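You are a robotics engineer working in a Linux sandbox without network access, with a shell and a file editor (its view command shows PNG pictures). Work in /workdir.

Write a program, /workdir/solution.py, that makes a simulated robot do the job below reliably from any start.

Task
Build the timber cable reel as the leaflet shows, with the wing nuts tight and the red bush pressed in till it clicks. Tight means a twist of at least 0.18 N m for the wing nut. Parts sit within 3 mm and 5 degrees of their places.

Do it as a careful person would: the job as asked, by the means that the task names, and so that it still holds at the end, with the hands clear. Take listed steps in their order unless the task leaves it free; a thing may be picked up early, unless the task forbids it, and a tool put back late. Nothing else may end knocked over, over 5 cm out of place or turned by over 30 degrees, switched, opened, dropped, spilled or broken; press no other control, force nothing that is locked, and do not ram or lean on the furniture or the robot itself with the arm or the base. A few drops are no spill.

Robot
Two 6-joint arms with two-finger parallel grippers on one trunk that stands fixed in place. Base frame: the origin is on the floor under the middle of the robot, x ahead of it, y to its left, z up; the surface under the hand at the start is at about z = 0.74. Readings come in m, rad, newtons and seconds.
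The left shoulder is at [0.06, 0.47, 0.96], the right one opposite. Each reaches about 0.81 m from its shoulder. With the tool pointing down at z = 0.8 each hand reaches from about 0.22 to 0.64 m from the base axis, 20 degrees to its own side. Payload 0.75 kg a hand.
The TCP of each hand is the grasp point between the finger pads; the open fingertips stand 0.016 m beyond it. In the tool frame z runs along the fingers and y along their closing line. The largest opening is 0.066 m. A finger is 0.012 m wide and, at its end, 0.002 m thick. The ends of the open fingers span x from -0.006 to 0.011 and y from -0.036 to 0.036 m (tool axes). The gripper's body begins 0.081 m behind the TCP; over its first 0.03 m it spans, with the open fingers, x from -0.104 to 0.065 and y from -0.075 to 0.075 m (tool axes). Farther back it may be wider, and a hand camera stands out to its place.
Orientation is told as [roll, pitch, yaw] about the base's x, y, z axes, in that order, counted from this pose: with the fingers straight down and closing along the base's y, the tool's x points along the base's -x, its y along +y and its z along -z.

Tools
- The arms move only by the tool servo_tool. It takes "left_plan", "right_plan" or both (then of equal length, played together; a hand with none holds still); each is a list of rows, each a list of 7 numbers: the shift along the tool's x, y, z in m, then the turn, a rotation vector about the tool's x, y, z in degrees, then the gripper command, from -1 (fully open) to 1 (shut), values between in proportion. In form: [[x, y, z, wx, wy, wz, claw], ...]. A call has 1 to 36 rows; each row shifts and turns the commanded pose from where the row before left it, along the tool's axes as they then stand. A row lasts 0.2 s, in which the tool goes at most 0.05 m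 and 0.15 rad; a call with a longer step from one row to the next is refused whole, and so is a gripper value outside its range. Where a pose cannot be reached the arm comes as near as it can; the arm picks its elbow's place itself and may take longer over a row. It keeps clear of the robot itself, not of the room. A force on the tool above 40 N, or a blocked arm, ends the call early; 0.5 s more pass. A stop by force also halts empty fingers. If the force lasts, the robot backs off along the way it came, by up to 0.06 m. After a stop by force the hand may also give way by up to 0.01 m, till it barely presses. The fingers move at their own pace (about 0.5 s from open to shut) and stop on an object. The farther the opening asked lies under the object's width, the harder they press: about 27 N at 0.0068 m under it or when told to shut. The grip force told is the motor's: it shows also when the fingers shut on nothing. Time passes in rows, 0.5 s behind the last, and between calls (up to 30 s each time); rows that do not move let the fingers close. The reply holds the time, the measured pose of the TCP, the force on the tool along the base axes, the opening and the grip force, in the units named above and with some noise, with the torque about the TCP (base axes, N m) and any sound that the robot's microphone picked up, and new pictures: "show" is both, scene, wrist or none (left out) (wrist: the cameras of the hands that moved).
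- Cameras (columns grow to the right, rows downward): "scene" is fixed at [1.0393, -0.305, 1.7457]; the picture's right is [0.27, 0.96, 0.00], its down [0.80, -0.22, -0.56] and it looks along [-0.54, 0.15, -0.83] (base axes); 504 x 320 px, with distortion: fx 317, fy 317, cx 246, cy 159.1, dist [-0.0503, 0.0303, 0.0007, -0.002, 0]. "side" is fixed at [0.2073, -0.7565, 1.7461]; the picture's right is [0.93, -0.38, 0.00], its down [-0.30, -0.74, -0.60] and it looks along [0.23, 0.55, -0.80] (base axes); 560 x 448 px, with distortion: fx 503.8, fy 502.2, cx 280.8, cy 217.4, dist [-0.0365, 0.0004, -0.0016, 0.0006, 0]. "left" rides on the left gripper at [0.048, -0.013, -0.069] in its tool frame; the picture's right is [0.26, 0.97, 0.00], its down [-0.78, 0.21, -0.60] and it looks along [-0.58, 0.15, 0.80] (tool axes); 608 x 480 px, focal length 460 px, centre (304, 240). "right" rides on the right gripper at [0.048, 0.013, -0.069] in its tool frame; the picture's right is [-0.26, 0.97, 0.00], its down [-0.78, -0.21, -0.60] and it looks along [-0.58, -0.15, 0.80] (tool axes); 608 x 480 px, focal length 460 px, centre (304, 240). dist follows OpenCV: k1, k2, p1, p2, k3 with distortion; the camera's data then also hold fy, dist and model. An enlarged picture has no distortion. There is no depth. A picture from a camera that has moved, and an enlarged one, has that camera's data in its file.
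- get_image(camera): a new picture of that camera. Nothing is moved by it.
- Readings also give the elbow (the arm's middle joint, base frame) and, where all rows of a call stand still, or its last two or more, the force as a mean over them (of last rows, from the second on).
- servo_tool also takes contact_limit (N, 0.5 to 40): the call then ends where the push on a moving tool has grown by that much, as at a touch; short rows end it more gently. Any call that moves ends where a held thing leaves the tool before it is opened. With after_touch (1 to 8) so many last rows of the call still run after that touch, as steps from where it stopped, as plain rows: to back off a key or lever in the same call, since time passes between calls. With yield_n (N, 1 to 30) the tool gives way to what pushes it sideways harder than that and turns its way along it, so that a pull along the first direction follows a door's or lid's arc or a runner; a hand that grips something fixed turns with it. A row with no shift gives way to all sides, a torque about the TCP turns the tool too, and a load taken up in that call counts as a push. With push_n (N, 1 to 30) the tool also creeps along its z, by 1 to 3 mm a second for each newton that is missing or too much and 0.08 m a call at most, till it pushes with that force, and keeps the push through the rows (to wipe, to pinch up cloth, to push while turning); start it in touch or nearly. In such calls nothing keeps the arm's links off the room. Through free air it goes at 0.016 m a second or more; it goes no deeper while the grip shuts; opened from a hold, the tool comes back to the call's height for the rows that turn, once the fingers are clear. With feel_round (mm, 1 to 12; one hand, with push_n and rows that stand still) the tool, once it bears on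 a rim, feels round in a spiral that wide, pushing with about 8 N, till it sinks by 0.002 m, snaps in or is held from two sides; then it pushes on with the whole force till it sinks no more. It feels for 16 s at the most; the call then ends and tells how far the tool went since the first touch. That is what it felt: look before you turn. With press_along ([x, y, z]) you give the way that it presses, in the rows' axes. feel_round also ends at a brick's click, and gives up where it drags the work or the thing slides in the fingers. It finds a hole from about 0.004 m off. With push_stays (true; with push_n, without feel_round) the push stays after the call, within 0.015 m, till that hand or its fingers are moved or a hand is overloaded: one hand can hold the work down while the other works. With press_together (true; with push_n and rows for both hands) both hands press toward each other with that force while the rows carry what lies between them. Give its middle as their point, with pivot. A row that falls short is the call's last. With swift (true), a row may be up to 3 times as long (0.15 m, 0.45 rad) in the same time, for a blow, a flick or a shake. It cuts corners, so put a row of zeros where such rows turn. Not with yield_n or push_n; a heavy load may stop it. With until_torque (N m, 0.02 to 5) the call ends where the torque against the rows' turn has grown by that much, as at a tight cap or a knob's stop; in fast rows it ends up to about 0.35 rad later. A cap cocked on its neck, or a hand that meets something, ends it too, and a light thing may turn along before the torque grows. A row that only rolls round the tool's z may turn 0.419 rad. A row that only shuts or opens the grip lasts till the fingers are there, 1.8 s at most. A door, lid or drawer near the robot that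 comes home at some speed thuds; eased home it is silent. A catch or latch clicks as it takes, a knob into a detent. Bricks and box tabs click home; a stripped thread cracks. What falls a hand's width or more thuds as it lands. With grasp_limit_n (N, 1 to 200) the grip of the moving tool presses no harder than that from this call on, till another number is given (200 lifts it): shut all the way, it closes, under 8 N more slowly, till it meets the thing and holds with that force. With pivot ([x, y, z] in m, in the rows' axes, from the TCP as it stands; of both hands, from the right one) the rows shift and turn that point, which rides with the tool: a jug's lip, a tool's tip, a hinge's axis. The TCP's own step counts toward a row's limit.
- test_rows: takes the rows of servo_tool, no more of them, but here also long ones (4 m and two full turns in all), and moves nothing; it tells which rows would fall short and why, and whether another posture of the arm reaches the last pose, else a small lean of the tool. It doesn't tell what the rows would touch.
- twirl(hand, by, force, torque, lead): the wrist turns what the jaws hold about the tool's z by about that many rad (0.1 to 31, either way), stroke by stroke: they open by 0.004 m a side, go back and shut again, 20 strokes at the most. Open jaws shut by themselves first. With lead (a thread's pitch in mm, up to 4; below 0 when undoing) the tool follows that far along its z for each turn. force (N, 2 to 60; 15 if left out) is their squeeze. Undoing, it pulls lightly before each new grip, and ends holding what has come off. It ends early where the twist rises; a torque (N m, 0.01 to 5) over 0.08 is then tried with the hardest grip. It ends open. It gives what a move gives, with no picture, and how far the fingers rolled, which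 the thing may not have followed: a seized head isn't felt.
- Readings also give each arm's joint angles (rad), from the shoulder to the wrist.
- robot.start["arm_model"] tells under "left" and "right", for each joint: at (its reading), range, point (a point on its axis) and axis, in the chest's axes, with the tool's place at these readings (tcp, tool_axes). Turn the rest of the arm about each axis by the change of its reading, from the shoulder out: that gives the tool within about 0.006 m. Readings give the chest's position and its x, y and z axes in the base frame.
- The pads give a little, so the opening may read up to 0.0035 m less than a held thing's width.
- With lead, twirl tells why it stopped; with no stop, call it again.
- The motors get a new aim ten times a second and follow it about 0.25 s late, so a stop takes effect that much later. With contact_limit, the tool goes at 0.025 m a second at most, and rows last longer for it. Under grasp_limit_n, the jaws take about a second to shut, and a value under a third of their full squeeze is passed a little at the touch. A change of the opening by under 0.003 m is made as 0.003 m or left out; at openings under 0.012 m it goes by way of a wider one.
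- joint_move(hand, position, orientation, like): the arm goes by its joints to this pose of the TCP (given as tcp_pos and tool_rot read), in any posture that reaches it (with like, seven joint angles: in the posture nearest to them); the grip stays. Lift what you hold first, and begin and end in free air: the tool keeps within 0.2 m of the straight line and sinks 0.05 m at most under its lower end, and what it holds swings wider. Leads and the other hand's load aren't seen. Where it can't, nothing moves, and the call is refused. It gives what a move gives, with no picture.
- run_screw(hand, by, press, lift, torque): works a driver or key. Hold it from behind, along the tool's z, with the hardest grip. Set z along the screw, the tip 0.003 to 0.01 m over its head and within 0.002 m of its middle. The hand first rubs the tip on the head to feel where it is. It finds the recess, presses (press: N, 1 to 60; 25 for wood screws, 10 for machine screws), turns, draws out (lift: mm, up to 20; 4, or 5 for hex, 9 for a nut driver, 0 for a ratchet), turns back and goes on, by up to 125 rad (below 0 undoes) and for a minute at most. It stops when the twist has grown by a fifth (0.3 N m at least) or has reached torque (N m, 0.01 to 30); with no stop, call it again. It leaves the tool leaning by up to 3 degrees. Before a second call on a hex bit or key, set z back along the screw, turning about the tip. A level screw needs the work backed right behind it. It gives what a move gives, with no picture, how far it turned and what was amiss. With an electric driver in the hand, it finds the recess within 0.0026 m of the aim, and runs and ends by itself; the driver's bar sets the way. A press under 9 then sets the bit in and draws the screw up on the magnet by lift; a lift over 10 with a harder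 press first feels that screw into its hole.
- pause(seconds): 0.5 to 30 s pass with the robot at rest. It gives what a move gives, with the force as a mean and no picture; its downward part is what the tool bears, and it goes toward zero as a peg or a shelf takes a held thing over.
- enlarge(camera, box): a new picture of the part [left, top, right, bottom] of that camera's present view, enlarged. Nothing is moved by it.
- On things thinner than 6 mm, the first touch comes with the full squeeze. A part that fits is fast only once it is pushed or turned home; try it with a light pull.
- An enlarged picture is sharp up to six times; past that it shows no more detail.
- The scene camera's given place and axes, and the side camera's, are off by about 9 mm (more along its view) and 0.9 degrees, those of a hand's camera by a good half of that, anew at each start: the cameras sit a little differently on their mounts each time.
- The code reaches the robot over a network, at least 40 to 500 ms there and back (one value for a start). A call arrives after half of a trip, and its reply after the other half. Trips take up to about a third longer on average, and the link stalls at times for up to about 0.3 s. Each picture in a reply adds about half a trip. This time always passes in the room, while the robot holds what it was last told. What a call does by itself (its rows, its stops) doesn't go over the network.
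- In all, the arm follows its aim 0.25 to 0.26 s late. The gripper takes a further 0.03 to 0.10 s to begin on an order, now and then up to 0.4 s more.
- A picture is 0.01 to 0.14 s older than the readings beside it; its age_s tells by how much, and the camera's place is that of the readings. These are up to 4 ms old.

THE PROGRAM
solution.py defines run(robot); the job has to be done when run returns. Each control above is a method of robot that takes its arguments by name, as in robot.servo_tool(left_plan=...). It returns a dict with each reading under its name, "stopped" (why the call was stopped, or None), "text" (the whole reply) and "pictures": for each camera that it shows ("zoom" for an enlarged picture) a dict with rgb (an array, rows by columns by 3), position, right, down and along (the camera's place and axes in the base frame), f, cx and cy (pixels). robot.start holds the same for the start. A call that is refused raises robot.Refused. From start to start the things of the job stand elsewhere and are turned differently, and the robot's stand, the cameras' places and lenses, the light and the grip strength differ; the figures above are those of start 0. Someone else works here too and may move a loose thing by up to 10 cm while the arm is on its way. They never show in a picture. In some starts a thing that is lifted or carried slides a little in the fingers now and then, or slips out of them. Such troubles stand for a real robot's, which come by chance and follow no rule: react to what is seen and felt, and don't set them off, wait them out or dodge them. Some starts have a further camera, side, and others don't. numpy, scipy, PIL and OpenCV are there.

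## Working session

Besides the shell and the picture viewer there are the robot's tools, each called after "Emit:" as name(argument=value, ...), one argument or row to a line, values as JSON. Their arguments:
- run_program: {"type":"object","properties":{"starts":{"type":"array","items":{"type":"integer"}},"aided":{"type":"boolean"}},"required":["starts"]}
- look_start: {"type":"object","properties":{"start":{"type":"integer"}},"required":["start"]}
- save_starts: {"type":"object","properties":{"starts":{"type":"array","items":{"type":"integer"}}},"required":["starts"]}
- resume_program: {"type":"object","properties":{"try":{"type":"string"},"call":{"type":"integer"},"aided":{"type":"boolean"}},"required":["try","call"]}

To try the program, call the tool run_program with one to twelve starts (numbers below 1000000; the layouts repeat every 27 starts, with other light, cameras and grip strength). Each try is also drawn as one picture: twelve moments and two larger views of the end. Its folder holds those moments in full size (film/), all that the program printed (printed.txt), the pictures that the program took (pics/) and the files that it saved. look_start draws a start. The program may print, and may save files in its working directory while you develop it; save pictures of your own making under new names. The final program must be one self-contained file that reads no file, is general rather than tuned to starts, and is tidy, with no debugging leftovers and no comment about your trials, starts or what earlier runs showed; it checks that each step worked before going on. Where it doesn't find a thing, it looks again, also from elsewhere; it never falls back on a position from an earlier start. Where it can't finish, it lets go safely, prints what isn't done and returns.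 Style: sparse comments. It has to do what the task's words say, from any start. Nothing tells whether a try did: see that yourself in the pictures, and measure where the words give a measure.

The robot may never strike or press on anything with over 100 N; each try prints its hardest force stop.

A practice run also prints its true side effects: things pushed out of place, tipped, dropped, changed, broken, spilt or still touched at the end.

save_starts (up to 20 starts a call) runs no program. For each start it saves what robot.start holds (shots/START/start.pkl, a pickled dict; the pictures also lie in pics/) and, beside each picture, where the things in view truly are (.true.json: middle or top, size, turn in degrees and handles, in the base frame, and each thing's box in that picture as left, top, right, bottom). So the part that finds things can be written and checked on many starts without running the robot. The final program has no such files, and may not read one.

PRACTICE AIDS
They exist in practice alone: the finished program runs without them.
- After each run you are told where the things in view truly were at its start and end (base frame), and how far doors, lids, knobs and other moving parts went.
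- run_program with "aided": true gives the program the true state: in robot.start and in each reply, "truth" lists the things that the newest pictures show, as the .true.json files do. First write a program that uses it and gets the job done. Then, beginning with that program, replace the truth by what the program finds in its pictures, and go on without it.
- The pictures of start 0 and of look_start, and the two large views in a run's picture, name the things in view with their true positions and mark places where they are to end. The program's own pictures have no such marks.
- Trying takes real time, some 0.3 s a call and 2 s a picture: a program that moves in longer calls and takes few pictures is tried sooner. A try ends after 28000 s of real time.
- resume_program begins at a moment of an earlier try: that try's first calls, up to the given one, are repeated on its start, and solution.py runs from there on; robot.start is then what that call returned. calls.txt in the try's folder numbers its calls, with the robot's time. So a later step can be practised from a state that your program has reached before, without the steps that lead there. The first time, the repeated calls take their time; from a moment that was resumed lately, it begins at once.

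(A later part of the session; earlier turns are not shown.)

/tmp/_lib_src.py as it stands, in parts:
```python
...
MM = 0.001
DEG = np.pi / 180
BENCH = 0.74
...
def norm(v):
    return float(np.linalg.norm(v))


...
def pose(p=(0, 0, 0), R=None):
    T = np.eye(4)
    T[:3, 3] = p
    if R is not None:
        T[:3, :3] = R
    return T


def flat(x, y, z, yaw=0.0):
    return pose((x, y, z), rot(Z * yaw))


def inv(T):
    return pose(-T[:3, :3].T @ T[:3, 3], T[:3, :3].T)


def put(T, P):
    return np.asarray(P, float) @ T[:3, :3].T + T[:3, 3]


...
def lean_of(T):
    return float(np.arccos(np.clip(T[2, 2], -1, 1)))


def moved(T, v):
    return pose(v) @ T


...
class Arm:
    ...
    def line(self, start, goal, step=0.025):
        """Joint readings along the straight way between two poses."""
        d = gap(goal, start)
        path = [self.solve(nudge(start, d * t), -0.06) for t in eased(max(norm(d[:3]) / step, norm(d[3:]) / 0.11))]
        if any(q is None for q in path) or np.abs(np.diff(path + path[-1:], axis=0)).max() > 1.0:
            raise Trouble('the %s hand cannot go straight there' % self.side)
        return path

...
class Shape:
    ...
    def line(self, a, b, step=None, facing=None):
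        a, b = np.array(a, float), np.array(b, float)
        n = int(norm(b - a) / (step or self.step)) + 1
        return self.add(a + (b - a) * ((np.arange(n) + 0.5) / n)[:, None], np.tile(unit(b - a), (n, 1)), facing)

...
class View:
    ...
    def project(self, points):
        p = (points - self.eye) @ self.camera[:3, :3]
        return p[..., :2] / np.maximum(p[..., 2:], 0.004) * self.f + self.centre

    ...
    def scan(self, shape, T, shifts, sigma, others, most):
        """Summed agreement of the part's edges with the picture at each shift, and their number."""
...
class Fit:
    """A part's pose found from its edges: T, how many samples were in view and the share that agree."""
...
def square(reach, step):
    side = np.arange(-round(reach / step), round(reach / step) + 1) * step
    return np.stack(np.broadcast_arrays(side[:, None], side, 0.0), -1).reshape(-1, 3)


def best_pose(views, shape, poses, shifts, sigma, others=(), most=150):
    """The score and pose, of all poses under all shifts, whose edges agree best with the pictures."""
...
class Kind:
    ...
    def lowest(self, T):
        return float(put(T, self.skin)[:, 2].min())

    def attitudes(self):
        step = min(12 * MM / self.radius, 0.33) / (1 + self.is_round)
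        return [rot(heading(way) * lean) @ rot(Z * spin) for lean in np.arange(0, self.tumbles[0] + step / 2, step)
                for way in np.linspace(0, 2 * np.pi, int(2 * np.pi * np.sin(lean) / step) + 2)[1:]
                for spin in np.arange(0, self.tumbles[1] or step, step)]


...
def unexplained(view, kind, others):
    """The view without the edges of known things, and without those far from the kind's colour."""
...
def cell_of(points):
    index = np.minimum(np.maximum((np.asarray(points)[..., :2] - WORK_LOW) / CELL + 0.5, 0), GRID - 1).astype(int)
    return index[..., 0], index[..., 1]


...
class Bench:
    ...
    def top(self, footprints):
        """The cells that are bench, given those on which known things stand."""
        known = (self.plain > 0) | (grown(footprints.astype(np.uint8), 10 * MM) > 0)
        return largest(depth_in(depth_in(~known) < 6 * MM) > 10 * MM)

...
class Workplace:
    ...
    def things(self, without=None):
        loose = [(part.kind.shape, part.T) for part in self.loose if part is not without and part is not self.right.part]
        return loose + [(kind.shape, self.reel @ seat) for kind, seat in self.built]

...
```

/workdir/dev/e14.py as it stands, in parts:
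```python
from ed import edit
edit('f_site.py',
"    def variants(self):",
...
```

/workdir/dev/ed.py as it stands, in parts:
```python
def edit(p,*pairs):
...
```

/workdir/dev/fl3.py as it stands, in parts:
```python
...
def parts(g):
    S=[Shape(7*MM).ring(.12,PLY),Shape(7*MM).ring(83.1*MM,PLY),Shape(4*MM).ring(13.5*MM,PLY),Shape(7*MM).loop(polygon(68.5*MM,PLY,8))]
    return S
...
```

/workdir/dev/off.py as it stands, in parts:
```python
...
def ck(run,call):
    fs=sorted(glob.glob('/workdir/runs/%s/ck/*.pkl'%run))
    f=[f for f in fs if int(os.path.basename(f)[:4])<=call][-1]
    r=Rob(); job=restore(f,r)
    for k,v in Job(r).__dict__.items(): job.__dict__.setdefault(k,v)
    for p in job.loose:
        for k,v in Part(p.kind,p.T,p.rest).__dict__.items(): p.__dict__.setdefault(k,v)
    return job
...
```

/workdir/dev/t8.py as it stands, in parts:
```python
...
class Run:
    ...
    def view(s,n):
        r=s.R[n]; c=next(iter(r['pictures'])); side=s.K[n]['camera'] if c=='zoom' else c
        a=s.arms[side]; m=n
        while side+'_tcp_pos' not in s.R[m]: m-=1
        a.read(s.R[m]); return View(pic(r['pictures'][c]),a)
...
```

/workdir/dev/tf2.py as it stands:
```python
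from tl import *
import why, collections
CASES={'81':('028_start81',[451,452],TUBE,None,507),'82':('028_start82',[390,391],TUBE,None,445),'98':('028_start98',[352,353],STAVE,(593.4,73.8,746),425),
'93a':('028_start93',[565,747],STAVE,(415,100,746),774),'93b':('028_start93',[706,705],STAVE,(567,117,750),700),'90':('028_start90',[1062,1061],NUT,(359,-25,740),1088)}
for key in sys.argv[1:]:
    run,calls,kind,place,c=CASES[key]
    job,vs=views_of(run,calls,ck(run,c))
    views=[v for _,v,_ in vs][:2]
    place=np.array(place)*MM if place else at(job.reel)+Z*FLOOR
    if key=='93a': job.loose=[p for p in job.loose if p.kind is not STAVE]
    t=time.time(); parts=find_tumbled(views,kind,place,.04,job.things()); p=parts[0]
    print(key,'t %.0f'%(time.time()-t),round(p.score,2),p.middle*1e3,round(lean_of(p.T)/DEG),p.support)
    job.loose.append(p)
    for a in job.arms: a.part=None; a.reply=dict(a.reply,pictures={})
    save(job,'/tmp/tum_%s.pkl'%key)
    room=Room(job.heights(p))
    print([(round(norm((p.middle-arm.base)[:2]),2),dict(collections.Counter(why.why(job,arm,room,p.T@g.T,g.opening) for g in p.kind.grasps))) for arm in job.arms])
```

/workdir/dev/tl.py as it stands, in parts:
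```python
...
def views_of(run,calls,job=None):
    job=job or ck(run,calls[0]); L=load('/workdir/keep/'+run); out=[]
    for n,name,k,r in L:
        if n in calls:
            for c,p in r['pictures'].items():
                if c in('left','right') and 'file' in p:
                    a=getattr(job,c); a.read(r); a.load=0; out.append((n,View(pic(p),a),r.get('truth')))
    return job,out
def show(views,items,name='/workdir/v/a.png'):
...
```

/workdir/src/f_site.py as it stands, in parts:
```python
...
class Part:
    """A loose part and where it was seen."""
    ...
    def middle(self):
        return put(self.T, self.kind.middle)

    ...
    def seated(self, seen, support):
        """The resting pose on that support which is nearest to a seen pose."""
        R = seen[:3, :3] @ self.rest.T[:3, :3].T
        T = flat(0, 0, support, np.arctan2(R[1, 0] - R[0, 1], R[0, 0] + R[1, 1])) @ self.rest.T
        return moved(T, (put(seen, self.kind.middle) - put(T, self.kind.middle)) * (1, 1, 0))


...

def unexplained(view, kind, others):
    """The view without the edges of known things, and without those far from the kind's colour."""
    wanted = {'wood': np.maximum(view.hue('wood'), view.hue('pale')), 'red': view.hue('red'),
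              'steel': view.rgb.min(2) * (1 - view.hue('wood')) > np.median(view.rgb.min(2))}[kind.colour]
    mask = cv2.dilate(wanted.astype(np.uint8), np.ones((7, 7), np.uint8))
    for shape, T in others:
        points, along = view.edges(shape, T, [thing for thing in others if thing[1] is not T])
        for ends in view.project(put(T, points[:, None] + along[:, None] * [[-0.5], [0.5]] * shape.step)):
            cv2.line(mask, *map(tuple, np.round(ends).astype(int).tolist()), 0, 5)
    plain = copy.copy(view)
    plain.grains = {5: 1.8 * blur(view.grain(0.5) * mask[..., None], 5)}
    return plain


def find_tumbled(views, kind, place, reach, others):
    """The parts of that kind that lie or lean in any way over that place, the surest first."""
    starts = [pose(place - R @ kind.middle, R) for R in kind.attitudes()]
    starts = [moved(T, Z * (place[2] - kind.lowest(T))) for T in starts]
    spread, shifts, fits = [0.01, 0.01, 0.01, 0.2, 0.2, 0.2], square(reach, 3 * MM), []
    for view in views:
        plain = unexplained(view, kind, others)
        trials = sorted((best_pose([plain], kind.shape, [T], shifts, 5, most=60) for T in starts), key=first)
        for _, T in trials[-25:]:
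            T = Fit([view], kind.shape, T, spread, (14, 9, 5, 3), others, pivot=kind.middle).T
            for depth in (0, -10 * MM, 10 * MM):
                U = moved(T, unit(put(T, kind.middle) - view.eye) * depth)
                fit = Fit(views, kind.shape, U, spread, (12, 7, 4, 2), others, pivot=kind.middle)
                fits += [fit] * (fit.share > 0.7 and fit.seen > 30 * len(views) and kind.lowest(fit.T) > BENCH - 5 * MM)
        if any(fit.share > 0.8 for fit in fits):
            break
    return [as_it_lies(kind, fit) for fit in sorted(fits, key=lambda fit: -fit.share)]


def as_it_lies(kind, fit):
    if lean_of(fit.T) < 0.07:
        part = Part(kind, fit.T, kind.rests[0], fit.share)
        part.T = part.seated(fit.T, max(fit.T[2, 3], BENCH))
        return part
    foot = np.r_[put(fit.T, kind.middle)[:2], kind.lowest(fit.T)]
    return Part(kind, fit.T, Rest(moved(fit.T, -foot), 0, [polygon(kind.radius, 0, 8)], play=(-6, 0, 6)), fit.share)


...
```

```bash
cd /workdir; cat src/h_survey.py
```

```text
# ---------------------------------------------------------------- getting ready

LOOKOUTS = [(0.52, 0.22), (0.44, 0.16), (0.24, 0.16), (0.2, 0.34), (0.28, 0.4), (0.44, 0.4), (0.48, 0.58), (0.36, 0.58)]
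AS_LAID_OUT = {TUBE: (0, 0), STAVE: (0, 6), UPPER: (0, 0), WASHER: (0, 16), NUT: (1, 3), BUSH: (0, 0)}
WITHIN_REACH = 0.478


class Site(Workplace):
    """Finds the parts and brings the lower flange within the right arm's reach."""

    def lookouts(self, arm):
        return [np.array([x, -y * arm.mirror, BENCH]) for x, y in LOOKOUTS]

    def reel_guesses(self):
        for arm in self.arms:
            self.park(arm)
        cameras = [name for name in ('scene', 'side') if name in self.robot.start['pictures']]
        views = [View(self.robot.get_image(camera=name)['pictures'][name]) for name in cameras]
        yield from sorted((disc for view in views for disc in wooden_discs(view)), key=lambda disc: -disc[0])
        for arm in self.arms:
            for target in self.lookouts(arm):
                view = self.view_of(arm, target, 0.45)
                yield from wooden_discs(view) if view else []

    def first_sight(self):
        for _, guess in self.reel_guesses():
            view = self.view_of(self.right, at(guess), 0.38)
            fit = view and rough_lower(view, guess, 0.08)
            log('first sight', at(guess), fit and fit.share)
            if fit and fit.share > 0.62 and fit.seen > 150:
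                return view, fit.T
        raise Trouble('the lower flange was not found')

    def calibrate(self, attempt):
        calibration = Calibration(self.arms, None)
        calibration.add(*self.first_sight())
        for arm in self.arms:
            views = [view for view in calibration.sightings if view.arm is arm]
            for seed, count in enumerate((8, 4, 0)):
                if not count:
                    raise Trouble('the sightings of the lower flange do not agree')
                for q in calibration.stations(arm, Room(self.ground), count, seed + 3 * attempt):
                    self.go(arm, arm.true(q), rest=1, show='wrist')
                    views.append(arm.look())
                    fit = rough_lower(views[-1], calibration.flange, 0.06)
                    log('  station', round(fit.share, 2), fit.seen, gap(fit.T, calibration.flange) * 1e3)
                    views[-1].shed()
                    if fit.share > 0.65 and fit.seen > 150:
                        calibration.add(views[-1], fit.T)
                        calibration.solve()
                calibration.add_fingers(views)
                calibration.solve()
                arm.doubt = 13
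                calibration.revise(views)
                calibration.solve()
                misses = calibration.misses([arm])
                log('calibrated', arm.side, len(misses), np.linalg.norm(misses, axis=-1), arm.error * 1e3, at(calibration.flange) * 1e3)
                if sum(norm(miss) < 6 for miss in misses) >= max(7, 0.75 * len(misses)):
                    break
            self.views += views + self.overview(arm)
        self.reel = calibration.flange

    def overview(self, arm, turn=0.0, distance=0.42):
        views = [view for view in (self.view_of(arm, target, distance, turn) for target in self.lookouts(arm)) if view]
        for view in views:
            view.wide = True
        return views

    def placed(self, kind):
        return [part for part in self.loose if part.kind is kind]

    def missing(self, kind):
        return kind.count - len(self.placed(kind)) - sum(other is kind for other, _ in self.built)

    def is_new(self, part):
        known = [other.middle for other in self.placed(part.kind)]
        known += [put(self.reel @ seat, kind.middle) for kind, seat in self.built if kind is part.kind]
        return all(norm((part.middle - middle)[:2]) > min(part.kind.radius, 0.02) for middle in known)

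    def enter(self, parts):
        """Takes up those of the found parts that are not yet known."""
        for part in parts:
            log('  found', part.kind.name, round(part.score, 2), part.middle * 1e3, round(lean_of(part.T) / DEG), self.is_new(part))
            if self.is_new(part) and part.score > 0.36 and self.missing(part.kind) > 0:
                if part.kind in (TUBE, STAVE) and lean_of(part.T) > 1.1:
                    part = min((part, part.end_over_end()), key=lambda way: self.effort(way, self.heights()))
                self.loose.append(part)

    def survey(self):
        for attempt in range(3):
            try:
                self.views = []
                self.calibrate(attempt)
                break
            except Trouble:
                if attempt == 2:
                    raise
        for view in self.views:
            view.refresh()
        for arm in self.arms:
            self.bench.learn_tint([view for view in self.views if view.arm is arm and not view.wide], self.reel)
        views = [view for view in self.views if view.wide]
        for attempt in range(3):
            for kind, (rest, support) in AS_LAID_OUT.items():
                if self.missing(kind):
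                    self.enter(find_parts(views, kind, [kind.rests[rest]], [BENCH + support * MM]))
            if attempt == 2 or not any(self.missing(kind) for kind in KINDS):
                break
            views = [view for view in self.views if not view.wide]
            if attempt:
                views = self.overview(self.left, 0.9, 0.36) + self.overview(self.right, -0.9, 0.36)
                self.views += views
        while self.views:
            self.bench.add(self.views.pop())
        self.map_ground()

    def map_ground(self):
        """Places the stave rack and the washer board by what stands on them, and the leaflet."""
        staves, washers = (np.array([part.middle for part in self.placed(kind)]) for kind in (STAVE, WASHER))
        if len(staves) < 5 or len(washers) < 2:
            raise Trouble('the staves and washers were not found')
        yaw = np.angle(np.sum([np.exp(2j * yaw_of(part.T)) for part in self.placed(STAVE)]) * -1) / 2
        spread = staves @ rot(Z * yaw)
        rack = flat(*(rot(Z * yaw) @ (spread.min(0) + spread.max(0)) / 2)[:2], BENCH, yaw)
        offset = np.median(put(inv(rack), washers)[:, 0])
        holders = paint([(RACK, rack), (BOARD, rack @ flat(offset, 0, 0, np.pi * (offset > 0)))])
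        self.top = self.bench.top(np.maximum(holders, paint([(LOWER, self.reel)] + self.things())) > 0)
        self.ground = np.maximum(holders, self.bench.leaflet(self.top))
        for part in self.placed(NUT):
            under = np.median(holders[cell_of(put(part.T, NUT.skin))])
            part.T = part.seated(part.T, BENCH + min(under, 8 * MM))
        log('rack', at(rack) * 1e3, yaw / DEG, offset)

    def sweep(self, target):
        """The cells that the lower flange passes on its way to the target."""
        start, way = at(self.reel)[:2], (target - at(self.reel))[:2]
        share = np.clip((CELLS - start) @ way / (way @ way + 1e-9), 0, 1)
        return np.linalg.norm(CELLS - start - share[..., None] * way, axis=2) < RIM_RADIUS + 0.02

    def building_site(self):
        """The best place for the lower flange: near the right arm, with room left to hand parts over."""
        here, small = at(self.reel), [part for part in self.loose if part.kind is not UPPER]
        fixed = np.maximum(self.ground, paint([(UPPER.shape, part.T) for part in self.placed(UPPER)])) > 0
        clear, inside = depth_in(~fixed), depth_in(self.top)
        free = depth_in(self.top & ~fixed & (paint(self.things()) == 0))
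        handover = (12 * np.maximum(distance_to(self.right.base) - 0.5, 0) + 25 * np.maximum(0.06 - free, 0)
                    + 5 * np.maximum(distance_to(self.left.base) - 0.5, 0) + 9 * (free < 0.04))
        places, handover = CELLS[::3, ::3][handover[::3, ::3] < 4], handover[::3, ::3][handover[::3, ::3] < 4]
        choices = []
        for span, turn in itertools.product(np.arange(0.42, 0.475, 0.01), np.arange(-0.5, 0.5, 0.015)):
            target = self.right.base * (1, 1, 0) + span * heading(bearing(here - self.right.base) + turn) + Z * BENCH
            path = here + np.linspace(0, 1, 30)[:, None] * (target - here)
            room = clear[cell_of(path)]
            if inside[cell_of(target)] > 0.1 and room.min() > min(room[0] - 3 * MM, 0.128):
                blockers = sum(np.linalg.norm(path - part.middle, axis=1).min() < 0.165 for part in small if part.kind is not STAVE)
                passing = np.min(handover[np.linalg.norm(places - target[:2], axis=1) > 0.175], initial=4)
                cost = (3 * norm(target - here) + 0.3 * blockers + passing + 15 * max(span - 0.455, 0)
                        + 30 * max(0.145 - room[-1], 0) + 30 * max(0.125 - inside[cell_of(target)], 0))
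                choices.append((cost, target))
        if not choices:
            raise Trouble('there is no room for the reel within reach')
        log('site', *min(choices, key=first))
        return min(choices, key=first)[1]

    def bring_near(self):
        """One step toward the building site: a part out of the way, or a pull on the flange."""
        target = self.building_site()
        swept = self.sweep(target)
        for part in self.loose:
            if part.kind not in (UPPER, STAVE) and swept[cell_of(put(part.T, part.kind.skin))].any():
                if self.ground[cell_of(part.middle)] == 0 and self.shift(part, taken=grown(swept.astype(np.uint8), 0.02) > 0):
                    return
        self.drag(target)

    def drag(self, target):
        arm, room, way = self.right, Room(self.heights()), target - at(self.reel)
        choices = []
        for rod, turn, pitch in itertools.product(RODS, (0, 0.8, -0.8), (0, 0.25, 0.5, 0.75)):
            R = downward(bearing(at(self.reel) - arm.base) + turn, pitch)
            T = pose(put(self.reel, rod + Z * (ROD_TOP - 0.022)) - R @ (PAD, 0, TIP - 6 * MM), R)
            cost = self.access(arm, room, T, 0.034) + self.access(arm, Room(self.ground), moved(T, way), 0.034)
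            choices.append((cost - 2 * unit(self.reel[:3, :3] @ rod) @ unit(way), inv(self.reel) @ T))
        cost, hold = min(choices, key=first)
        if cost == np.inf:
            raise Trouble('no rod of the lower flange is within reach')
        arm.opening = 0.034
        self.go(arm, self.reel @ hold @ BACK, rest=1, show='wrist')
        goal = self.sight_reel(arm.look()) @ hold
        if norm(target - at(self.reel) - way) < 0.01:
            arm.glide(goal, 0.015)
            arm.settle(goal, within=1.5 * MM, upright=4 * MM, tries=3)
            arm.opening = 0
            arm.send([np.zeros(6)] * 2)
            log('drag', way * 1e3, arm.width)
            if 3 * MM < arm.width < 11 * MM:
                start = arm.tool
                arm.glide(moved(start, way), 0.008)
                self.reel = moved(self.reel, (at(arm.tool) - at(start)) * (1, 1, 0))
            arm.grip(0.034)
            arm.glide(arm.raised(arm.tool @ BACK, 0), 0.015)
            self.find_reel()

    def find_reel(self):
        """Looks for the reel near its last place, and takes it to have turned by the least that fits."""
        for arm, turn in itertools.product([arm for arm in self.arms if arm.part is None], (0, 0.9, -0.9)):
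            view = self.view_of(arm, at(self.reel) + Z * self.decked * DECK, 0.36, turn)
            last = self.reel
            for self.reel in self.reel_places(view) if view else []:
                with contextlib.suppress(Moved):
                    return self.sight_reel(view)
            self.reel = last
        raise Moved()

    def reel_places(self, view):
        """Where the reel may be: where it was, or where its outline or the staves' tops show."""
        shape, seat = (DECK_SHAPE, UPPER_SEAT) if self.decked else (LOWER, np.eye(4))
        crown, last = Shape(5 * MM).ring(RIM_RADIUS, PLY), self.reel @ seat
        for _, T in [] if self.decked else self.on_reel(np.eye(4))[1:]:
            crown.loop(put(T, stave_profile(0, 0.1))).solid(put(T, STAVE.shape.hulls[0]))
        turned = [last @ flat(0, 0, 0, a) for a in np.arange(-44, 45, 2) * DEG]
        for picture, sought, poses, reach in ((view, crown, turned[2::3], 0.01), (in_wood(view), OUTLINE, [last], 0.13),
                                              (view, crown, turned[2::3], 0.13)):
            T = best_pose([picture], sought, poses, square(reach, 5 * MM), 5)[1]
            T = Fit([view], crown, T, [0.02, 0.02, 2 * MM, 0.01, 0.01, 0.03], (14, 8, 4, 2)).T
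            places = [moved(U, (at(T) - at(last)) * (1, 1, 0)) for U in turned]
            scores = [best_pose([view], shape, [U], square(2 * MM, 2 * MM), 2.5, self.on_reel(U @ inv(seat)))[0] for U in places]
            yield places[int(np.argmax(scores))] @ inv(seat)

    def on_reel(self, reel):
        return [(kind.shape, reel @ seat) for kind, seat in self.built if kind is not UPPER]

    def sight_reel(self, view, held=(), reach=6 * MM):
        """The reel's pose as this picture has it; it is also kept for later."""
        seen = self.see_reel(view, held, reach)
        if seen is None:
            raise Moved()
        self.reel = flat(seen[0, 3], seen[1, 3], BENCH, yaw_of(seen))
        return seen
```

```bash
cd /workdir/dev; cat lib.py tl.py why.py; cat > e1.py <<'EOF'
from ed import edit
edit('f_site.py',
('        trials = sorted((best_pose([plain]','            T = Fit([view], kind.shape, T, spread, (14'),
'''        for T in likely_poses(plain, kind, starts, shifts):
''',
'def find_tumbled(views',
'''def likely_poses(view, kind, starts, shifts):
    """The best few attitudes at each of the places where the picture is most like the part."""
    scans = [view.scan(kind.shape, T, shifts, 5, (), 60) for T in starts]
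    scores = np.array([total / np.maximum(count, 1) for total, count in scans])
    for count in (16, 7, 7, 7):
        near = np.linalg.norm(shifts - shifts[scores.max(0).argmax()], axis=1) < max(12 * MM, kind.radius / 2)
        for k in np.argsort((scores * near).max(1))[-count:]:
            yield moved(starts[k], shifts[(scores[k] * near).argmax()])
        scores *= ~near


def find_tumbled(views''',
('    if lean_of(fit.T) < 0.07:','    foot = np.r_'),
'''    """The part in a usual rest if the fitted pose is near one, else in a rest of its own."""
    for rest, spin in itertools.product(kind.rests, np.arange(0, 2 * np.pi, kind.tumbles[1] or 0.05)):
        T = fit.T @ flat(0, 0, 0, spin)
        if lean_of(T @ inv(rest.T)) < 0.07 + 0.75 * np.abs(rest.rocks).max():
            part = Part(kind, T, rest, fit.share)
            part.T = part.seated(T, max(put(T, kind.middle)[2] - put(rest.T, kind.middle)[2], BENCH))
            return part
''')
EOF
cat ed.py
```

```text
import glob
_src=''.join(open(f).read()+'\n' for f in sorted(glob.glob('/workdir/src/[a-w]_*.py')))
open('/tmp/_lib_src.py','w').write(_src)
exec(compile(_src,'/tmp/_lib_src.py','exec'))
from hook import load,pic
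import pickle,sys
np.set_printoptions(precision=2,suppress=True,linewidth=170)
class Fake:
    def __init__(s,start): s.start=start
def log(*a): pass
def snap(*a,**k): pass
from off import *
def views_of(run,calls,job=None):
    job=job or ck(run,calls[0]); L=load('/workdir/keep/'+run); out=[]
    for n,name,k,r in L:
        if n in calls:
            for c,p in r['pictures'].items():
                if c in('left','right') and 'file' in p:
                    a=getattr(job,c); a.read(r); a.load=0; out.append((n,View(pic(p),a),r.get('truth')))
    return job,out
def show(views,items,name='/workdir/v/a.png'):
    ims=[]
    for v in views:
        im=np.ascontiguousarray(v.rgb[...,::-1]).copy()
        for k,(s,T) in enumerate(items):
            for u in v.project(put(T,v.edges(s,T)[0])): cv2.circle(im,tuple(int(x) for x in np.round(u)),1,[(0,0,255),(0,255,0),(255,0,0)][k%3],-1)
        ims.append(im)
    im=np.hstack(ims)
    if name: cv2.imwrite(name,im)
    return im
from maps import *
import collections
def why(job,arm,room,T,op):
    q=arm.solve(T,-.035)
    if q is None: return 'solve'
    if any(meets_trunk(arm.chain(q)[0]@b,op,4*MM) for b in (np.eye(4),BACK)): return 'trunk'
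    tips,body=hand_at(T,op)
    if room.over(tips,2)<-.4*MM: return 'tips'
    if room.over(body,6)<3*MM: return 'body'
    for n,U in (('back',T@BACK),('up',moved(T,Z*.035))):
        if arm.solve(U,-.035) is None: return n
    if room.cost(T@BACK,op)==np.inf: return 'backroom'
    return 'ok'
if __name__=='__main__':
  for a in sys.argv[1:]:
    job=restore('/tmp/dry_%s.pkl'%a,Rob())
    for p in [p for p in job.loose if p.kind is job.loose[0].kind or p.kind is NUT]:
      room=Room(job.heights(p)); print(a,p.kind.name,p.middle,[(round(norm((p.middle-arm.base)[:2]),2),dict(collections.Counter(why(job,arm,room,p.T@g.T,g.opening) for g in p.kind.grasps))) for arm in job.arms])
def edit(p,*pairs):
    p='/workdir/src/'+p; s=open(p).read()
    for a,b in zip(pairs[::2],pairs[1::2]):
        if isinstance(a,tuple):
            i=s.index(a[0]); j=s.index(a[1],i+1) if a[1] else len(s); s=s[:i]+b+s[j:]
        else:
            assert s.count(a)==1,(s.count(a),a); s=s.replace(a,b)
    open(p,'w').write(s)
```

```bash
cd /workdir/dev; python3 e1.py; cat > tf5.py <<'EOF'
from tl import *
run,calls,c=sys.argv[1],[int(x) for x in sys.argv[2].split(',')],int(sys.argv[3]); place=np.array([float(x) for x in sys.argv[4].split(',')])*MM; kind=NUT
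job,vs=views_of(run,calls,ck(run,c)); views=[v for _,v,_ in vs]
job.loose=[p for p in job.loose if p.kind is not NUT or norm(p.middle-place)>.03]
t=time.time(); parts=find_tumbled(views,kind,place,.05,job.things()); print('t',time.time()-t)
for p in parts[:8]: print(round(p.score,2),p.middle*1e3,round(lean_of(p.T)/DEG),p.rest in kind.rests,job.top[cell_of(p.middle)],job.ground[cell_of(p.middle)])
EOF
python3 tf5.py 029_start125 370,371 364 637.2,-40,740; python3 tf2.py 81 82 98 93a 93b 90; grep -n "tumbled\|closer" /workdir/keep/029_start125/dbg.txt | head -40
```

```text
t 12.079614400863647
81 t 3 0.84 [ 398.05 -197.56  801.8 ] 24 0.7444486468409542
[(0.43, {'tips': 88, 'solve': 34, 'trunk': 8, 'ok': 1, 'body': 1}), (0.75, {'solve': 122, 'tips': 9, 'trunk': 1})]
82 t 3 0.86 [ 364.77 -122.2   803.26] 22 0.7456728049820025
[(0.46, {'tips': 62, 'solve': 47, 'ok': 18, 'trunk': 5}), (0.67, {'solve': 103, 'tips': 28, 'trunk': 1})]
98 t 31 0.94 [577.9   32.05 793.02] 35 0.7470448397172355
[(0.72, {'solve': 28, 'ok': 9, 'body': 1}), (0.68, {'solve': 38})]
93a t 17 0.85 [415.25 103.53 766.87] 98 0.7467835113068788
[(0.67, {'solve': 38}), (0.51, {'solve': 28, 'trunk': 4, 'ok': 6})]
93b t 17 0.86 [568.2  120.49 765.99] 90 0.7578878723417015
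[(0.78, {'solve': 38}), (0.62, {'solve': 38})]
90 t 4 0.85 [357.73 -33.08 754.32] 73 0.7436257547104766
[(0.53, {'solve': 168}), (0.58, {'solve': 156, 'tips': 12})]
319:368 798   closer wing nut [637.2 -40.  758. ] [740.] []
320:369 801   tumbled []
321:370 815   closer wing nut [637.2 -40.  740. ] [740.] [(0.32, array([642.6, -27.3, 748. ]))]
322:371 816   tumbled [(0.32, array([642.6, -27.3, 748. ]), 90)]
324:375 850   closer wing nut [595.9 126.3 758. ] [746. 758.] []
325:376 854   tumbled []
326:379 877   closer wing nut [645.8 -25.9 740. ] [740.] []
327:380 878   tumbled [(0.89, array([644.7, -27.9, 745.7]), 90), (0.89, array([644.6, -27.9, 745.8]), 90)]
481:534 1143   closer wing nut [ 642.2 -348.3  740. ] [740.] [(0.49, array([ 642.1, -349.9,  748. ]))]
482:535 1149   tumbled [(0.77, array([ 642.6, -348.7,  746.9]), 118), (0.77, array([ 642.6, -348.8,  746.9]), 118)]
701:833 1732   closer wing nut [645.2 -29.1 740. ] [740.] []
702:835 1745   tumbled []
703:837 1764   closer wing nut [644.7 -27.9 758. ] [740.] []
704:838 1766   tumbled []
705:839 1782   closer wing nut [644.7 -27.9 740. ] [740.] []
706:840 1784   tumbled [(0.73, array([710.6,  21.5, 746.7]), 78), (0.72, array([700.1, -46. , 746.5]), 87)]
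720:845 1825   closer wing nut [644.6 -26.5 740. ] [740.] []
721:847 1838   tumbled []
722:851 1862   closer wing nut [643.9 -26.8 740. ] [740.] []
723:853 1875   tumbled []
724:854 1883   closer wing nut [710.6  21.5 748. ] [740.] []
725:855 1884   tumbled []
726:860 1923   closer wing nut [633.2 -17.  746. ] [740. 746.] []
727:861 1924   tumbled []
728:892 2115   closer wing nut [604.6  80.9 746. ] [746. 758.] []
729:893 2118   tumbled []
732:943 2436   closer wing nut [646.2 -26.3 740. ] [740.] []
733:945 2450   tumbled []
734:983 2653   closer wing nut [639.5 -14.8 740. ] [740.] []
735:985 2667   tumbled []
736:991 2706   closer wing nut [598.5 139.2 758. ] [746. 758.] []
737:992 2710   tumbled []
740:1017 2853   closer wing nut [607.5 172.6 746. ] [746. 758.] []
741:1018 2856   tumbled []
742:1019 2865   closer wing nut [596.9 152.6 758. ] [746. 758.] []
743:1020 2869   tumbled []
744:1050 3032   closer wing nut [639.5 -14.9 740. ] [740.] []
745:1052 3045   tumbled []
748:1082 3213   closer wing nut [596.3 151.4 758. ] [746. 758.] []
749:1083 3216   tumbled []
```

```bash
cd /workdir/dev; cat > tf6.py <<'EOF'
from tl import *
run,calls,c=sys.argv[1],[int(x) for x in sys.argv[2].split(',')],int(sys.argv[3]); place=np.array([float(x) for x in sys.argv[4].split(',')])*MM; kind=NUT
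job,vs=views_of(run,calls,ck(run,c)); views=[v for _,v,_ in vs]
job.loose=[p for p in job.loose if p.kind is not NUT or norm(p.middle-place)>.03]
others=job.things(); reach=.05
starts = [pose(place - R @ kind.middle, R) for R in kind.attitudes()]
starts = [moved(T, Z * (place[2] - kind.lowest(T))) for T in starts]
print(len(starts))
spread, shifts = [0.01, 0.01, 0.01, 0.2, 0.2, 0.2], square(reach, 3 * MM)
ims=[]
for view in views:
    plain = unexplained(view, kind, others)
    scans = [plain.scan(kind.shape, T, shifts, 5, (), 60) for T in starts]
    scores = np.array([total / np.maximum(count, 1) for total, count in scans])
    n=int(np.sqrt(len(shifts))); print((scores.max(0).reshape(n,n)[::2,::2]*100).astype(int))
    res=[]
    for T in likely_poses(plain,kind,starts,shifts):
        f=Fit([view], kind.shape, T, spread, (14, 9, 5, 3), others, pivot=kind.middle)
        res.append((f.share,put(T,kind.middle),f))
    res.sort(key=first)
    for sh,s,f in res[-5:]: print(round(sh,2),s*1e3,f.seen,put(f.T,kind.middle)*1e3,round(lean_of(f.T)/DEG),round((kind.lowest(f.T)-BENCH)*1e3,1))
    print('joint',[round(Fit(views, kind.shape, f.T, spread, (12, 7, 4, 2), others, pivot=kind.middle).share,2) for _,_,f in res[-5:]])
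    im=show([view],[(kind.shape,res[-1][2].T)],None); u=view.project(np.array([.643,-.027,.748])).astype(int); u=np.clip(u,80,400)
    g=np.linalg.norm(plain.grains[5],axis=2); g=cv2.cvtColor(np.clip(g*300,0,255).astype(np.uint8),cv2.COLOR_GRAY2BGR)
    ims.append(np.vstack([im,cv2.resize(im[u[1]-60:u[1]+60,u[0]-76:u[0]+76],None,fx=4,fy=4,interpolation=cv2.INTER_CUBIC),g]))
cv2.imwrite('/workdir/v/a.png',np.hstack(ims))
EOF
python3 tf6.py 029_start125 370,371 364 637.2,-40,740
```

```text
1070
[[ 2  3  2  2  2  2  2  2 10 23 26 27 36 47 30 34 31 38]
 [ 3  2  3  3  3  2  3  3  9 19 22 23 38 35 26 31 27 35]
 [ 3  3  3  3  3  3  3  4 10 19 18 18 30 25 25 24 25 30]
 [ 4  4  2  3  4  4  4  3  9 18 16 16 25 21 19 23 20 25]
 [ 4  4  3  4  4  4  4  3  8 13 14 16 17 16 17 19 18 24]
 [ 5  5  6  5  4  4  4  5  7 10 14 15 12 17 15 21 19 21]
 [ 5  5  5  4  3  4  5  9 10 10 11 14 18 19 21 18 15 17]
 [ 5  4  5  4  4  5  5  8 11 12 15 14 19 23 18 17 15 15]
 [ 6  5  6  4  4  5  6  9 12 16 23 15 20 14 13 11 10 10]
 [ 6  6  5  5  5  7  6 11 11 16 26 22 18 15 11 10  5  7]
 [ 6  7  5  5  5  7  6 10 10 17 24 23 19 17 12 10  5  6]
 [ 8  6  6  5  5  7  8  9 12 15 15 17 16 18 10  9  6  6]
 [11 10  9  9  8  9  7 10 16 12 12 15 15 14  8  6  8  7]
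 [18 16 14 13 13 12 12 12 15 13 11 14 12 12  6  6  8  8]
 [24 22 20 20 18 18 19 17 15 15 16 13 12 11 10  9  9  9]
 [25 24 23 22 24 24 24 23 23 22 19 18 18 17 16 15 15 13]
 [24 24 23 23 23 24 25 25 25 24 26 26 24 23 22 21 22 20]
 [32 31 30 29 28 26 25 26 26 24 26 27 25 25 25 25 25 24]]
0.39 [595.2  -19.   754.87] 144 [587.4  -20.27 763.68] 75 9.3
0.4 [586.2  -28.   757.31] 158 [582.33 -27.18 758.59] 94 1.3
0.41 [592.2  -19.   756.47] 137 [588.54 -20.18 761.87] 91 6.2
0.45 [586.2 -13.  753.7] 155 [599.92  -7.88 737.7 ] 60 -16.1
0.51 [595.2  -28.   758.28] 113 [593.49 -27.55 761.19] 130 2.8
joint [0.28, 0.29, 0.39, 0.38, 0.36]
[[ 4  3  3  4  4  4  5  4  7 17 14 16 35 32 30 29 26 30]
 [ 5  4  4  4  5  5  5  4  7 16 14 16 31 31 25 25 25 28]
 [ 6  5  5  4  5  5  5  4  8 16 13 14 28 22 25 26 21 26]
 [ 6  6  5  6  6  6  5  5  8 12 12 16 22 15 19 23 20 22]
 [ 5  6  7  7  7  6  6  6  8  9 12 16 15 18 17 20 23 27]
 [ 7  7  6  7  6  7  7  6  9 10 12 14 15 18 15 26 19 20]
 [ 8  7  7  8  6  8  7  7  9  9 12 17 16 21 15 22 16 17]
 [ 8  7  8  7  6  8  8  9 11 12 16 16 16 23 15 17 13 15]
 [ 8  7  8  6  6  8  7  9 10 16 20 23 18 15 13 14 10 10]
 [12 10 10  9  9  8  8  9 12 20 24 27 20 17 12 11  7  9]
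 [16 15 12 12 12 10 11 13 12 17 20 20 21 20 12 10  8  8]
 [20 21 19 19 18 18 16 16 16 17 16 17 20 20 12  9 10  9]
 [22 22 21 21 20 20 20 22 22 19 21 22 24 17 13 12 12 12]
 [25 25 22 23 23 22 24 23 23 26 27 26 25 21 20 19 20 18]
 [24 25 24 24 24 26 26 25 26 27 26 24 24 22 22 21 23 21]
 [25 26 26 24 23 25 26 25 26 26 26 26 27 25 26 25 23 21]
 [30 31 30 26 26 27 27 26 25 25 25 25 26 25 27 26 25 24]
 [32 34 34 31 31 33 33 32 30 29 28 28 26 24 25 26 28 26]]
0.62 [685.2  -82.   749.96] 121 [689.1  -82.68 749.34] 99 0.4
0.63 [688.2  -76.   749.88] 139 [685.86 -73.95 751.22] 92 2.6
0.65 [688.2  -52.   749.96] 127 [691.22 -51.88 750.48] 98 1.4
0.66 [688.2  -91.   749.95] 132 [684.13 -92.9  750.7 ] 86 2.2
0.7 [688.2  -64.   750.26] 158 [687.57 -61.9  751.42] 77 1.4
joint [0.46, 0.45, 0.44, 0.46, 0.56]
```

```bash
cd /workdir/dev; cat > t.py <<'EOF'
from tl import *
job=ck('029_start125',364)
for x in np.arange(586,720,6): print(x,' '.join('%3d%s'%(job.ground[cell_of(np.array([x,y])*MM)]*1e3,' ' if job.top[cell_of(np.array([x,y])*MM)] else '*') for y in np.arange(-91,20,6)))
EOF
python3 t.py
```

```text
586   0    0    0    0    0    0    0    0    0    0    0    6    6   18   18   18   18   18   18 
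592   0    0    0    0    0    0    0    0    0    0    0    6    6   18   18   18   18   18   18 
598   0    0    0    0    0    0    0    0    0    0    0    6    6   18   18   18   18   18   18 
604   0    0    0    0    0    0    0    0    0    0    0    6    6   18   18   18   18   18   18 
610   0    0    0    0    0    0    0    0    0    0    0    6    6   18   18   18   18   18   18 
616   0    0    0    0    0    0    0    0    0    0    0    6    6    6    6    6    6    6    6 
622   0    0    0    0    0    0    0    0    0    0    0    6    6    6    6    6    6    6    6 
628   0    0    0    0    0    0    0    0    0    0    0    0    0    0    0    0    0    0    0 
634   0    0    0    0    0    0    0    0    0    0    0    0    0    0    0    0    0    0    0 
640   0    0    0    0    0    0    0    0    0    0    0    0    0    0    0    0    0    0    0 
646   0    0    0    0    0    0    0    0    0    0    0    0    0    0    0    0    0    0    0 
652   0    0    0    0    0    0    0    0    0    0    0    0    0    0    0    0    0    0    0 
658   0    0    0    0    0    0    0    0    0    0    0    0    0    0    0    0    0    0    0 
664   0    0    0    0    0    0    0    0    0    0    0    0    0    0    0    0    0    0    0 
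670   0    0    0    0    0    0    0    0    0    0    0    0    0    0    0    0    0    0    0 
676   0    0    0    0    0    0    0    0    0    0    0    0    0    0    0    0    0    0    0 
682   0    0    0    0    0    0    0    0    0    0    0    0    0    0    0    0    0    0    0 
688   0    0    0    0    0    0    0    0    0    0    0    0    0    0    0    0    0    0    0 
694   0    0    0    0    0    0    0    0    0    0    0    0    0    0    0    0    0    0    0 
700   0    0    0    0    0    0    0    0    0    0    0    0    0    0    0    0    0    0    0 
706   7*   0    0    0    0    0    0    0    0    0    0    0    0    0    0    0    0    0    0 
712  28*  21*  21*  14*  14*  14*   7*   0    0    0    0    0    0    0    0    0    0    0    0 
718  49*  42*  42*  35*  35*  35*  28*  21*  21*  14*  14*   7*   7*   0    0    0    0    0    0 
```

View /workdir/v/a.png

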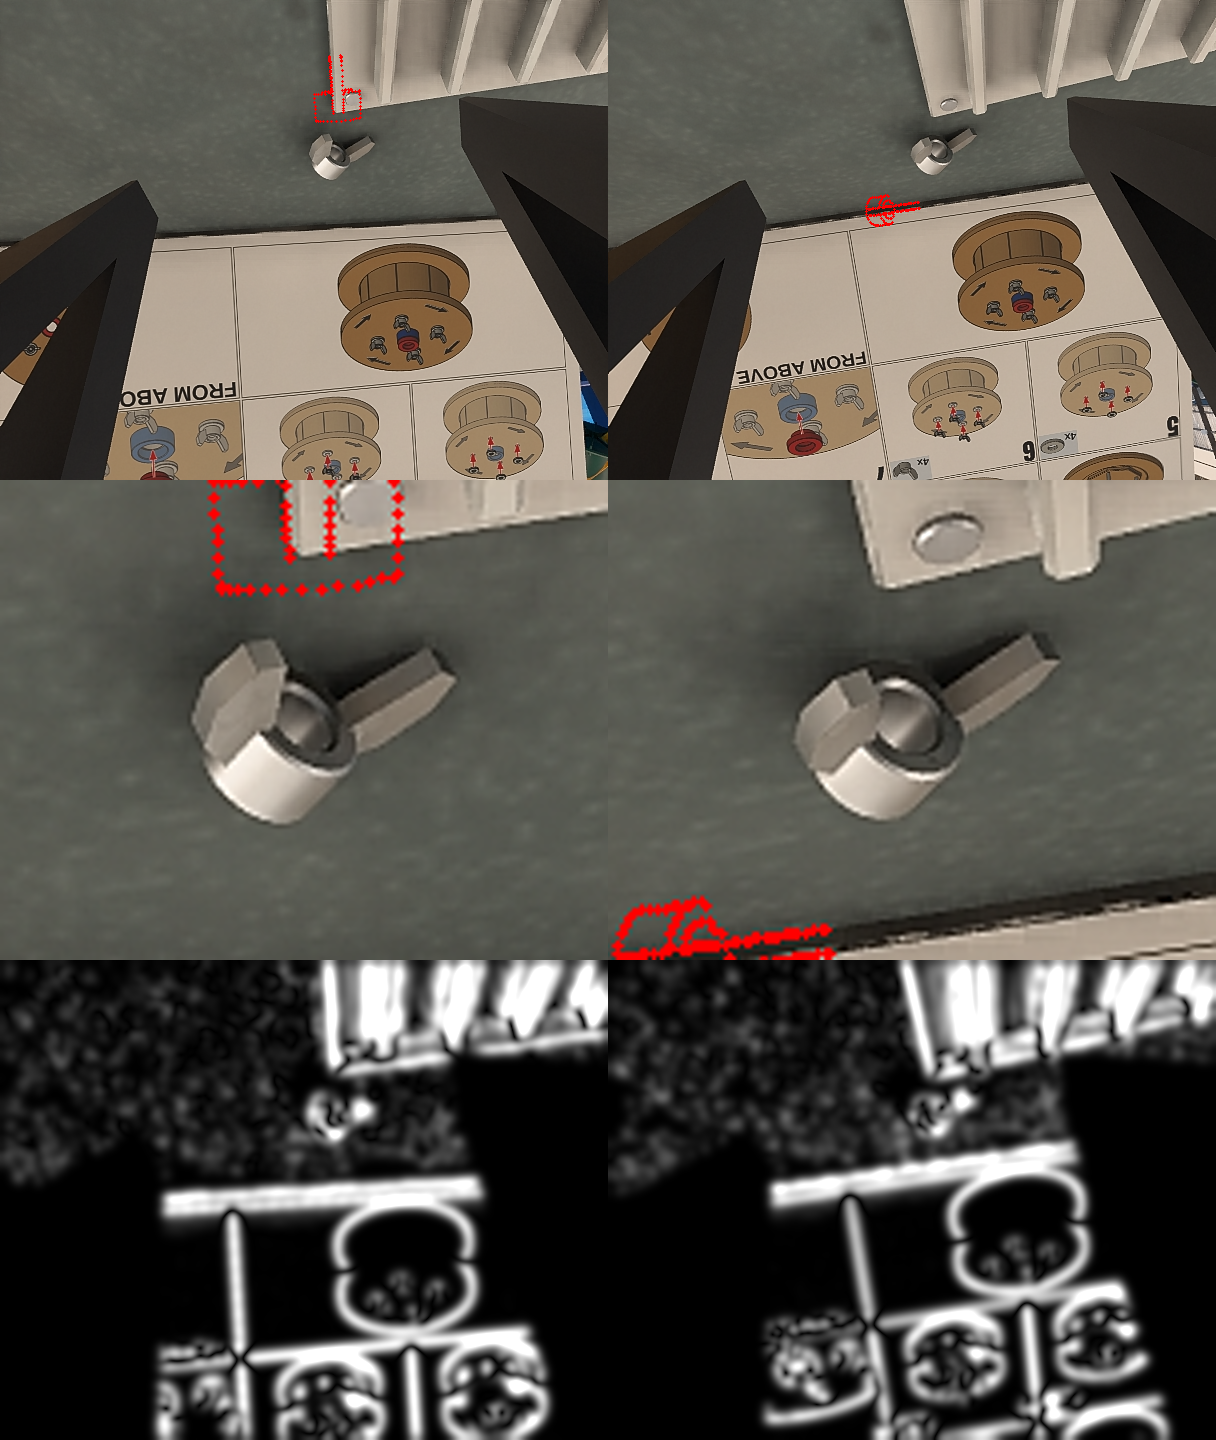

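```bash
cd /workdir/dev; cat > e2.py <<'EOF'
from ed import edit
edit('f_site.py',
'''def unexplained(view, kind, others):
    """The view without the edges of known things, and without those far from the kind's colour."""''',
'''def unexplained(view, kind, place, others):
    """The view without the edges of known things, and without those too long or of the wrong colour for the kind."""''',
'''    plain = copy.copy(view)
''','''    length = max(3 * kind.middle[2], 0.03) * view.f / norm(place - view.eye)
    lines = cv2.HoughLinesP(cv2.Canny(view.rgb.max(2), 20, 50), 1, DEG / 2, int(0.7 * length), None, length, 3)
    for ends in [] if lines is None else lines.reshape(-1, 2, 2).tolist():
        cv2.line(mask, *map(tuple, ends), 0, 9)
    plain = copy.copy(view)
''',
'''        plain = unexplained(view, kind, others)
        for T in likely_poses(plain, kind, starts, shifts):''','''        for T in likely_poses(unexplained(view, kind, place, others), kind, starts, shifts):''')
EOF
python3 e2.py; sed -i 's/unexplained(view, kind, others)/unexplained(view, kind, place, others)/' tf6.py tf4.py; python3 tf6.py 029_start125 370,371 364 637.2,-40,740; for c in "833,835 833 645.2,-29.1,740" "839,840 833 644.7,-27.9,740" "845,847 844 644.6,-26.5,740" "943,945 943 646,-26,740"; do python3 tf5.py 029_start125 $c | head -3; done
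```

```text
1070
[[ 2  3  2  2  2  2  2  2 10 23 26 27 35 46 31 33 23 18]
 [ 3  2  3  3  3  2  3  3  9 19 22 25 36 37 30 22 22 19]
 [ 3  3  3  3  3  3  3  4 10 19 20 21 31 30 28 22 19 14]
 [ 4  4  2  3  4  4  4  3  9 18 15 15 24 20 17 17 17 17]
 [ 4  4  3  4  4  4  4  3  8 14 16 14 18 17 14 15 14 16]
 [ 5  5  6  5  4  4  4  5  7  9 15 14 10 13 14 12 13 13]
 [ 5  5  5  4  3  4  5  9 10 10 13 11 12 11 11 10  8 11]
 [ 5  4  5  4  4  5  5  8 11 12 16 14 14 14 15 12  5  6]
 [ 6  5  6  4  4  5  6  9 12 16 23 15 20 15 12 10  4  5]
 [ 6  6  5  5  5  7  6 11 11 16 26 22 18 15 11 10  5  5]
 [ 6  7  5  5  5  7  6 10 10 17 24 23 19 17 12 10  5  6]
 [ 8  6  6  5  5  7  8  9 12 15 15 17 16 18 10  9  6  6]
 [11 10  8  8  8  8  7 10 16 12 12 15 15 14  8  6  8  7]
 [16 15 13 12 12 12 12 12 15 13 11 14 12 12  6  6  8  8]
 [21 20 17 18 18 18 17 17 15 15 16 13 12 11 10  9  9  9]
 [21 21 19 18 20 22 23 23 23 22 19 18 18 17 16 15 14 12]
 [22 20 18 18 20 22 24 24 25 24 26 26 24 23 21 20 20 19]
 [24 23 23 24 26 25 25 24 26 24 26 27 25 25 24 23 23 22]]
0.41 [592.2  -19.   756.47] 137 [588.54 -20.18 761.87] 91 6.2
0.43 [592.2  -10.   753.14] 157 [603.34  -5.64 740.45] 46 -12.5
0.45 [586.2 -13.  753.7] 155 [599.92  -7.88 737.7 ] 60 -16.1
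0.49 [592.2  -10.   753.12] 140 [597.36  -7.21 746.05] 43 -7.0
0.51 [595.2  -28.   758.28] 113 [593.49 -27.55 761.19] 130 2.8
joint [0.39, 0.43, 0.38, 0.38, 0.36]
[[ 4  3  3  4  4  4  5  4  3  4  8 17 27 25 25 25 19 17]
 [ 5  4  4  4  5  5  5  4  4  6  8 15 27 24 24 20 16 17]
 [ 6  5  5  4  5  5  5  4  4  8  8 12 25 16 25 25 19 15]
 [ 6  6  5  6  6  6  5  5  4  8 11 13 16 13 19 24 15 18]
 [ 5  6  7  7  7  6  6  6  8  9 12 15 15 19 20 23 21 29]
 [ 7  7  6  7  6  7  7  6  9  9 12 13 16 18 17 24 21 20]
 [ 8  7  7  8  6  8  7  7  9  9 10 17 14 20 16 21 15 18]
 [ 8  7  8  7  6  8  8  9 11 12 16 17 14 23 14 16 14 16]
 [ 8  7  8  6  6  8  7  9 10 16 20 23 18 16 13 13 11 10]
 [ 9  7  7  6  7  8  8  9 12 20 24 27 20 17 12 11  7  9]
 [ 8  8  7  7  8  8 10 11 12 17 20 20 21 20 12 10  8  8]
 [ 8  8  7  7  8  9 10 10 13 17 16 17 20 20 12  8 10  9]
 [11  9  7  6  8  9  9 13 17 18 15 14 24 17 10  8  9 10]
 [10  9  6  5  8  7  9 13 16 15 17 15 19 12 10 10 10 10]
 [13 11  8  4  7  7  9 12 15 15 15 14 12 11 12 12 12 11]
 [13 12  7  6  8  9 11 13 14 14 13 14 13 13 13 14 12 11]
 [13 12  8  6  7 10 12 12 14 14 14 13 12 12 11 12 13 12]
 [11 11  8  5  8 10 11 12 13 14 13 13 13 12 12 13 13 13]]
0.52 [613.2    2.   749.86] 114 [608.61   1.01 750.79] 86 0.2
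0.59 [640.2  -31.   751.06] 146 [634.75 -32.39 754.54] 115 3.2
0.59 [637.2  -28.   752.37] 124 [640.87 -27.08 749.87] 74 -2.2
0.6 [637.2 -31.  750.3] 123 [638.59 -29.09 749.99] 132 -0.6
0.75 [640.2 -28.  747.8] 124 [641.93 -27.97 746.72] 96 -1.1
joint [0.37, 0.46, 0.53, 0.54, 0.73]
t 12.538213014602661
t 5.989415884017944
0.92 [641.43 -27.24 748.  ] 90 True True 0.0
0.91 [641.49 -27.25 748.  ] 90 True True 0.0
t 11.559962034225464
t 11.00643253326416
```

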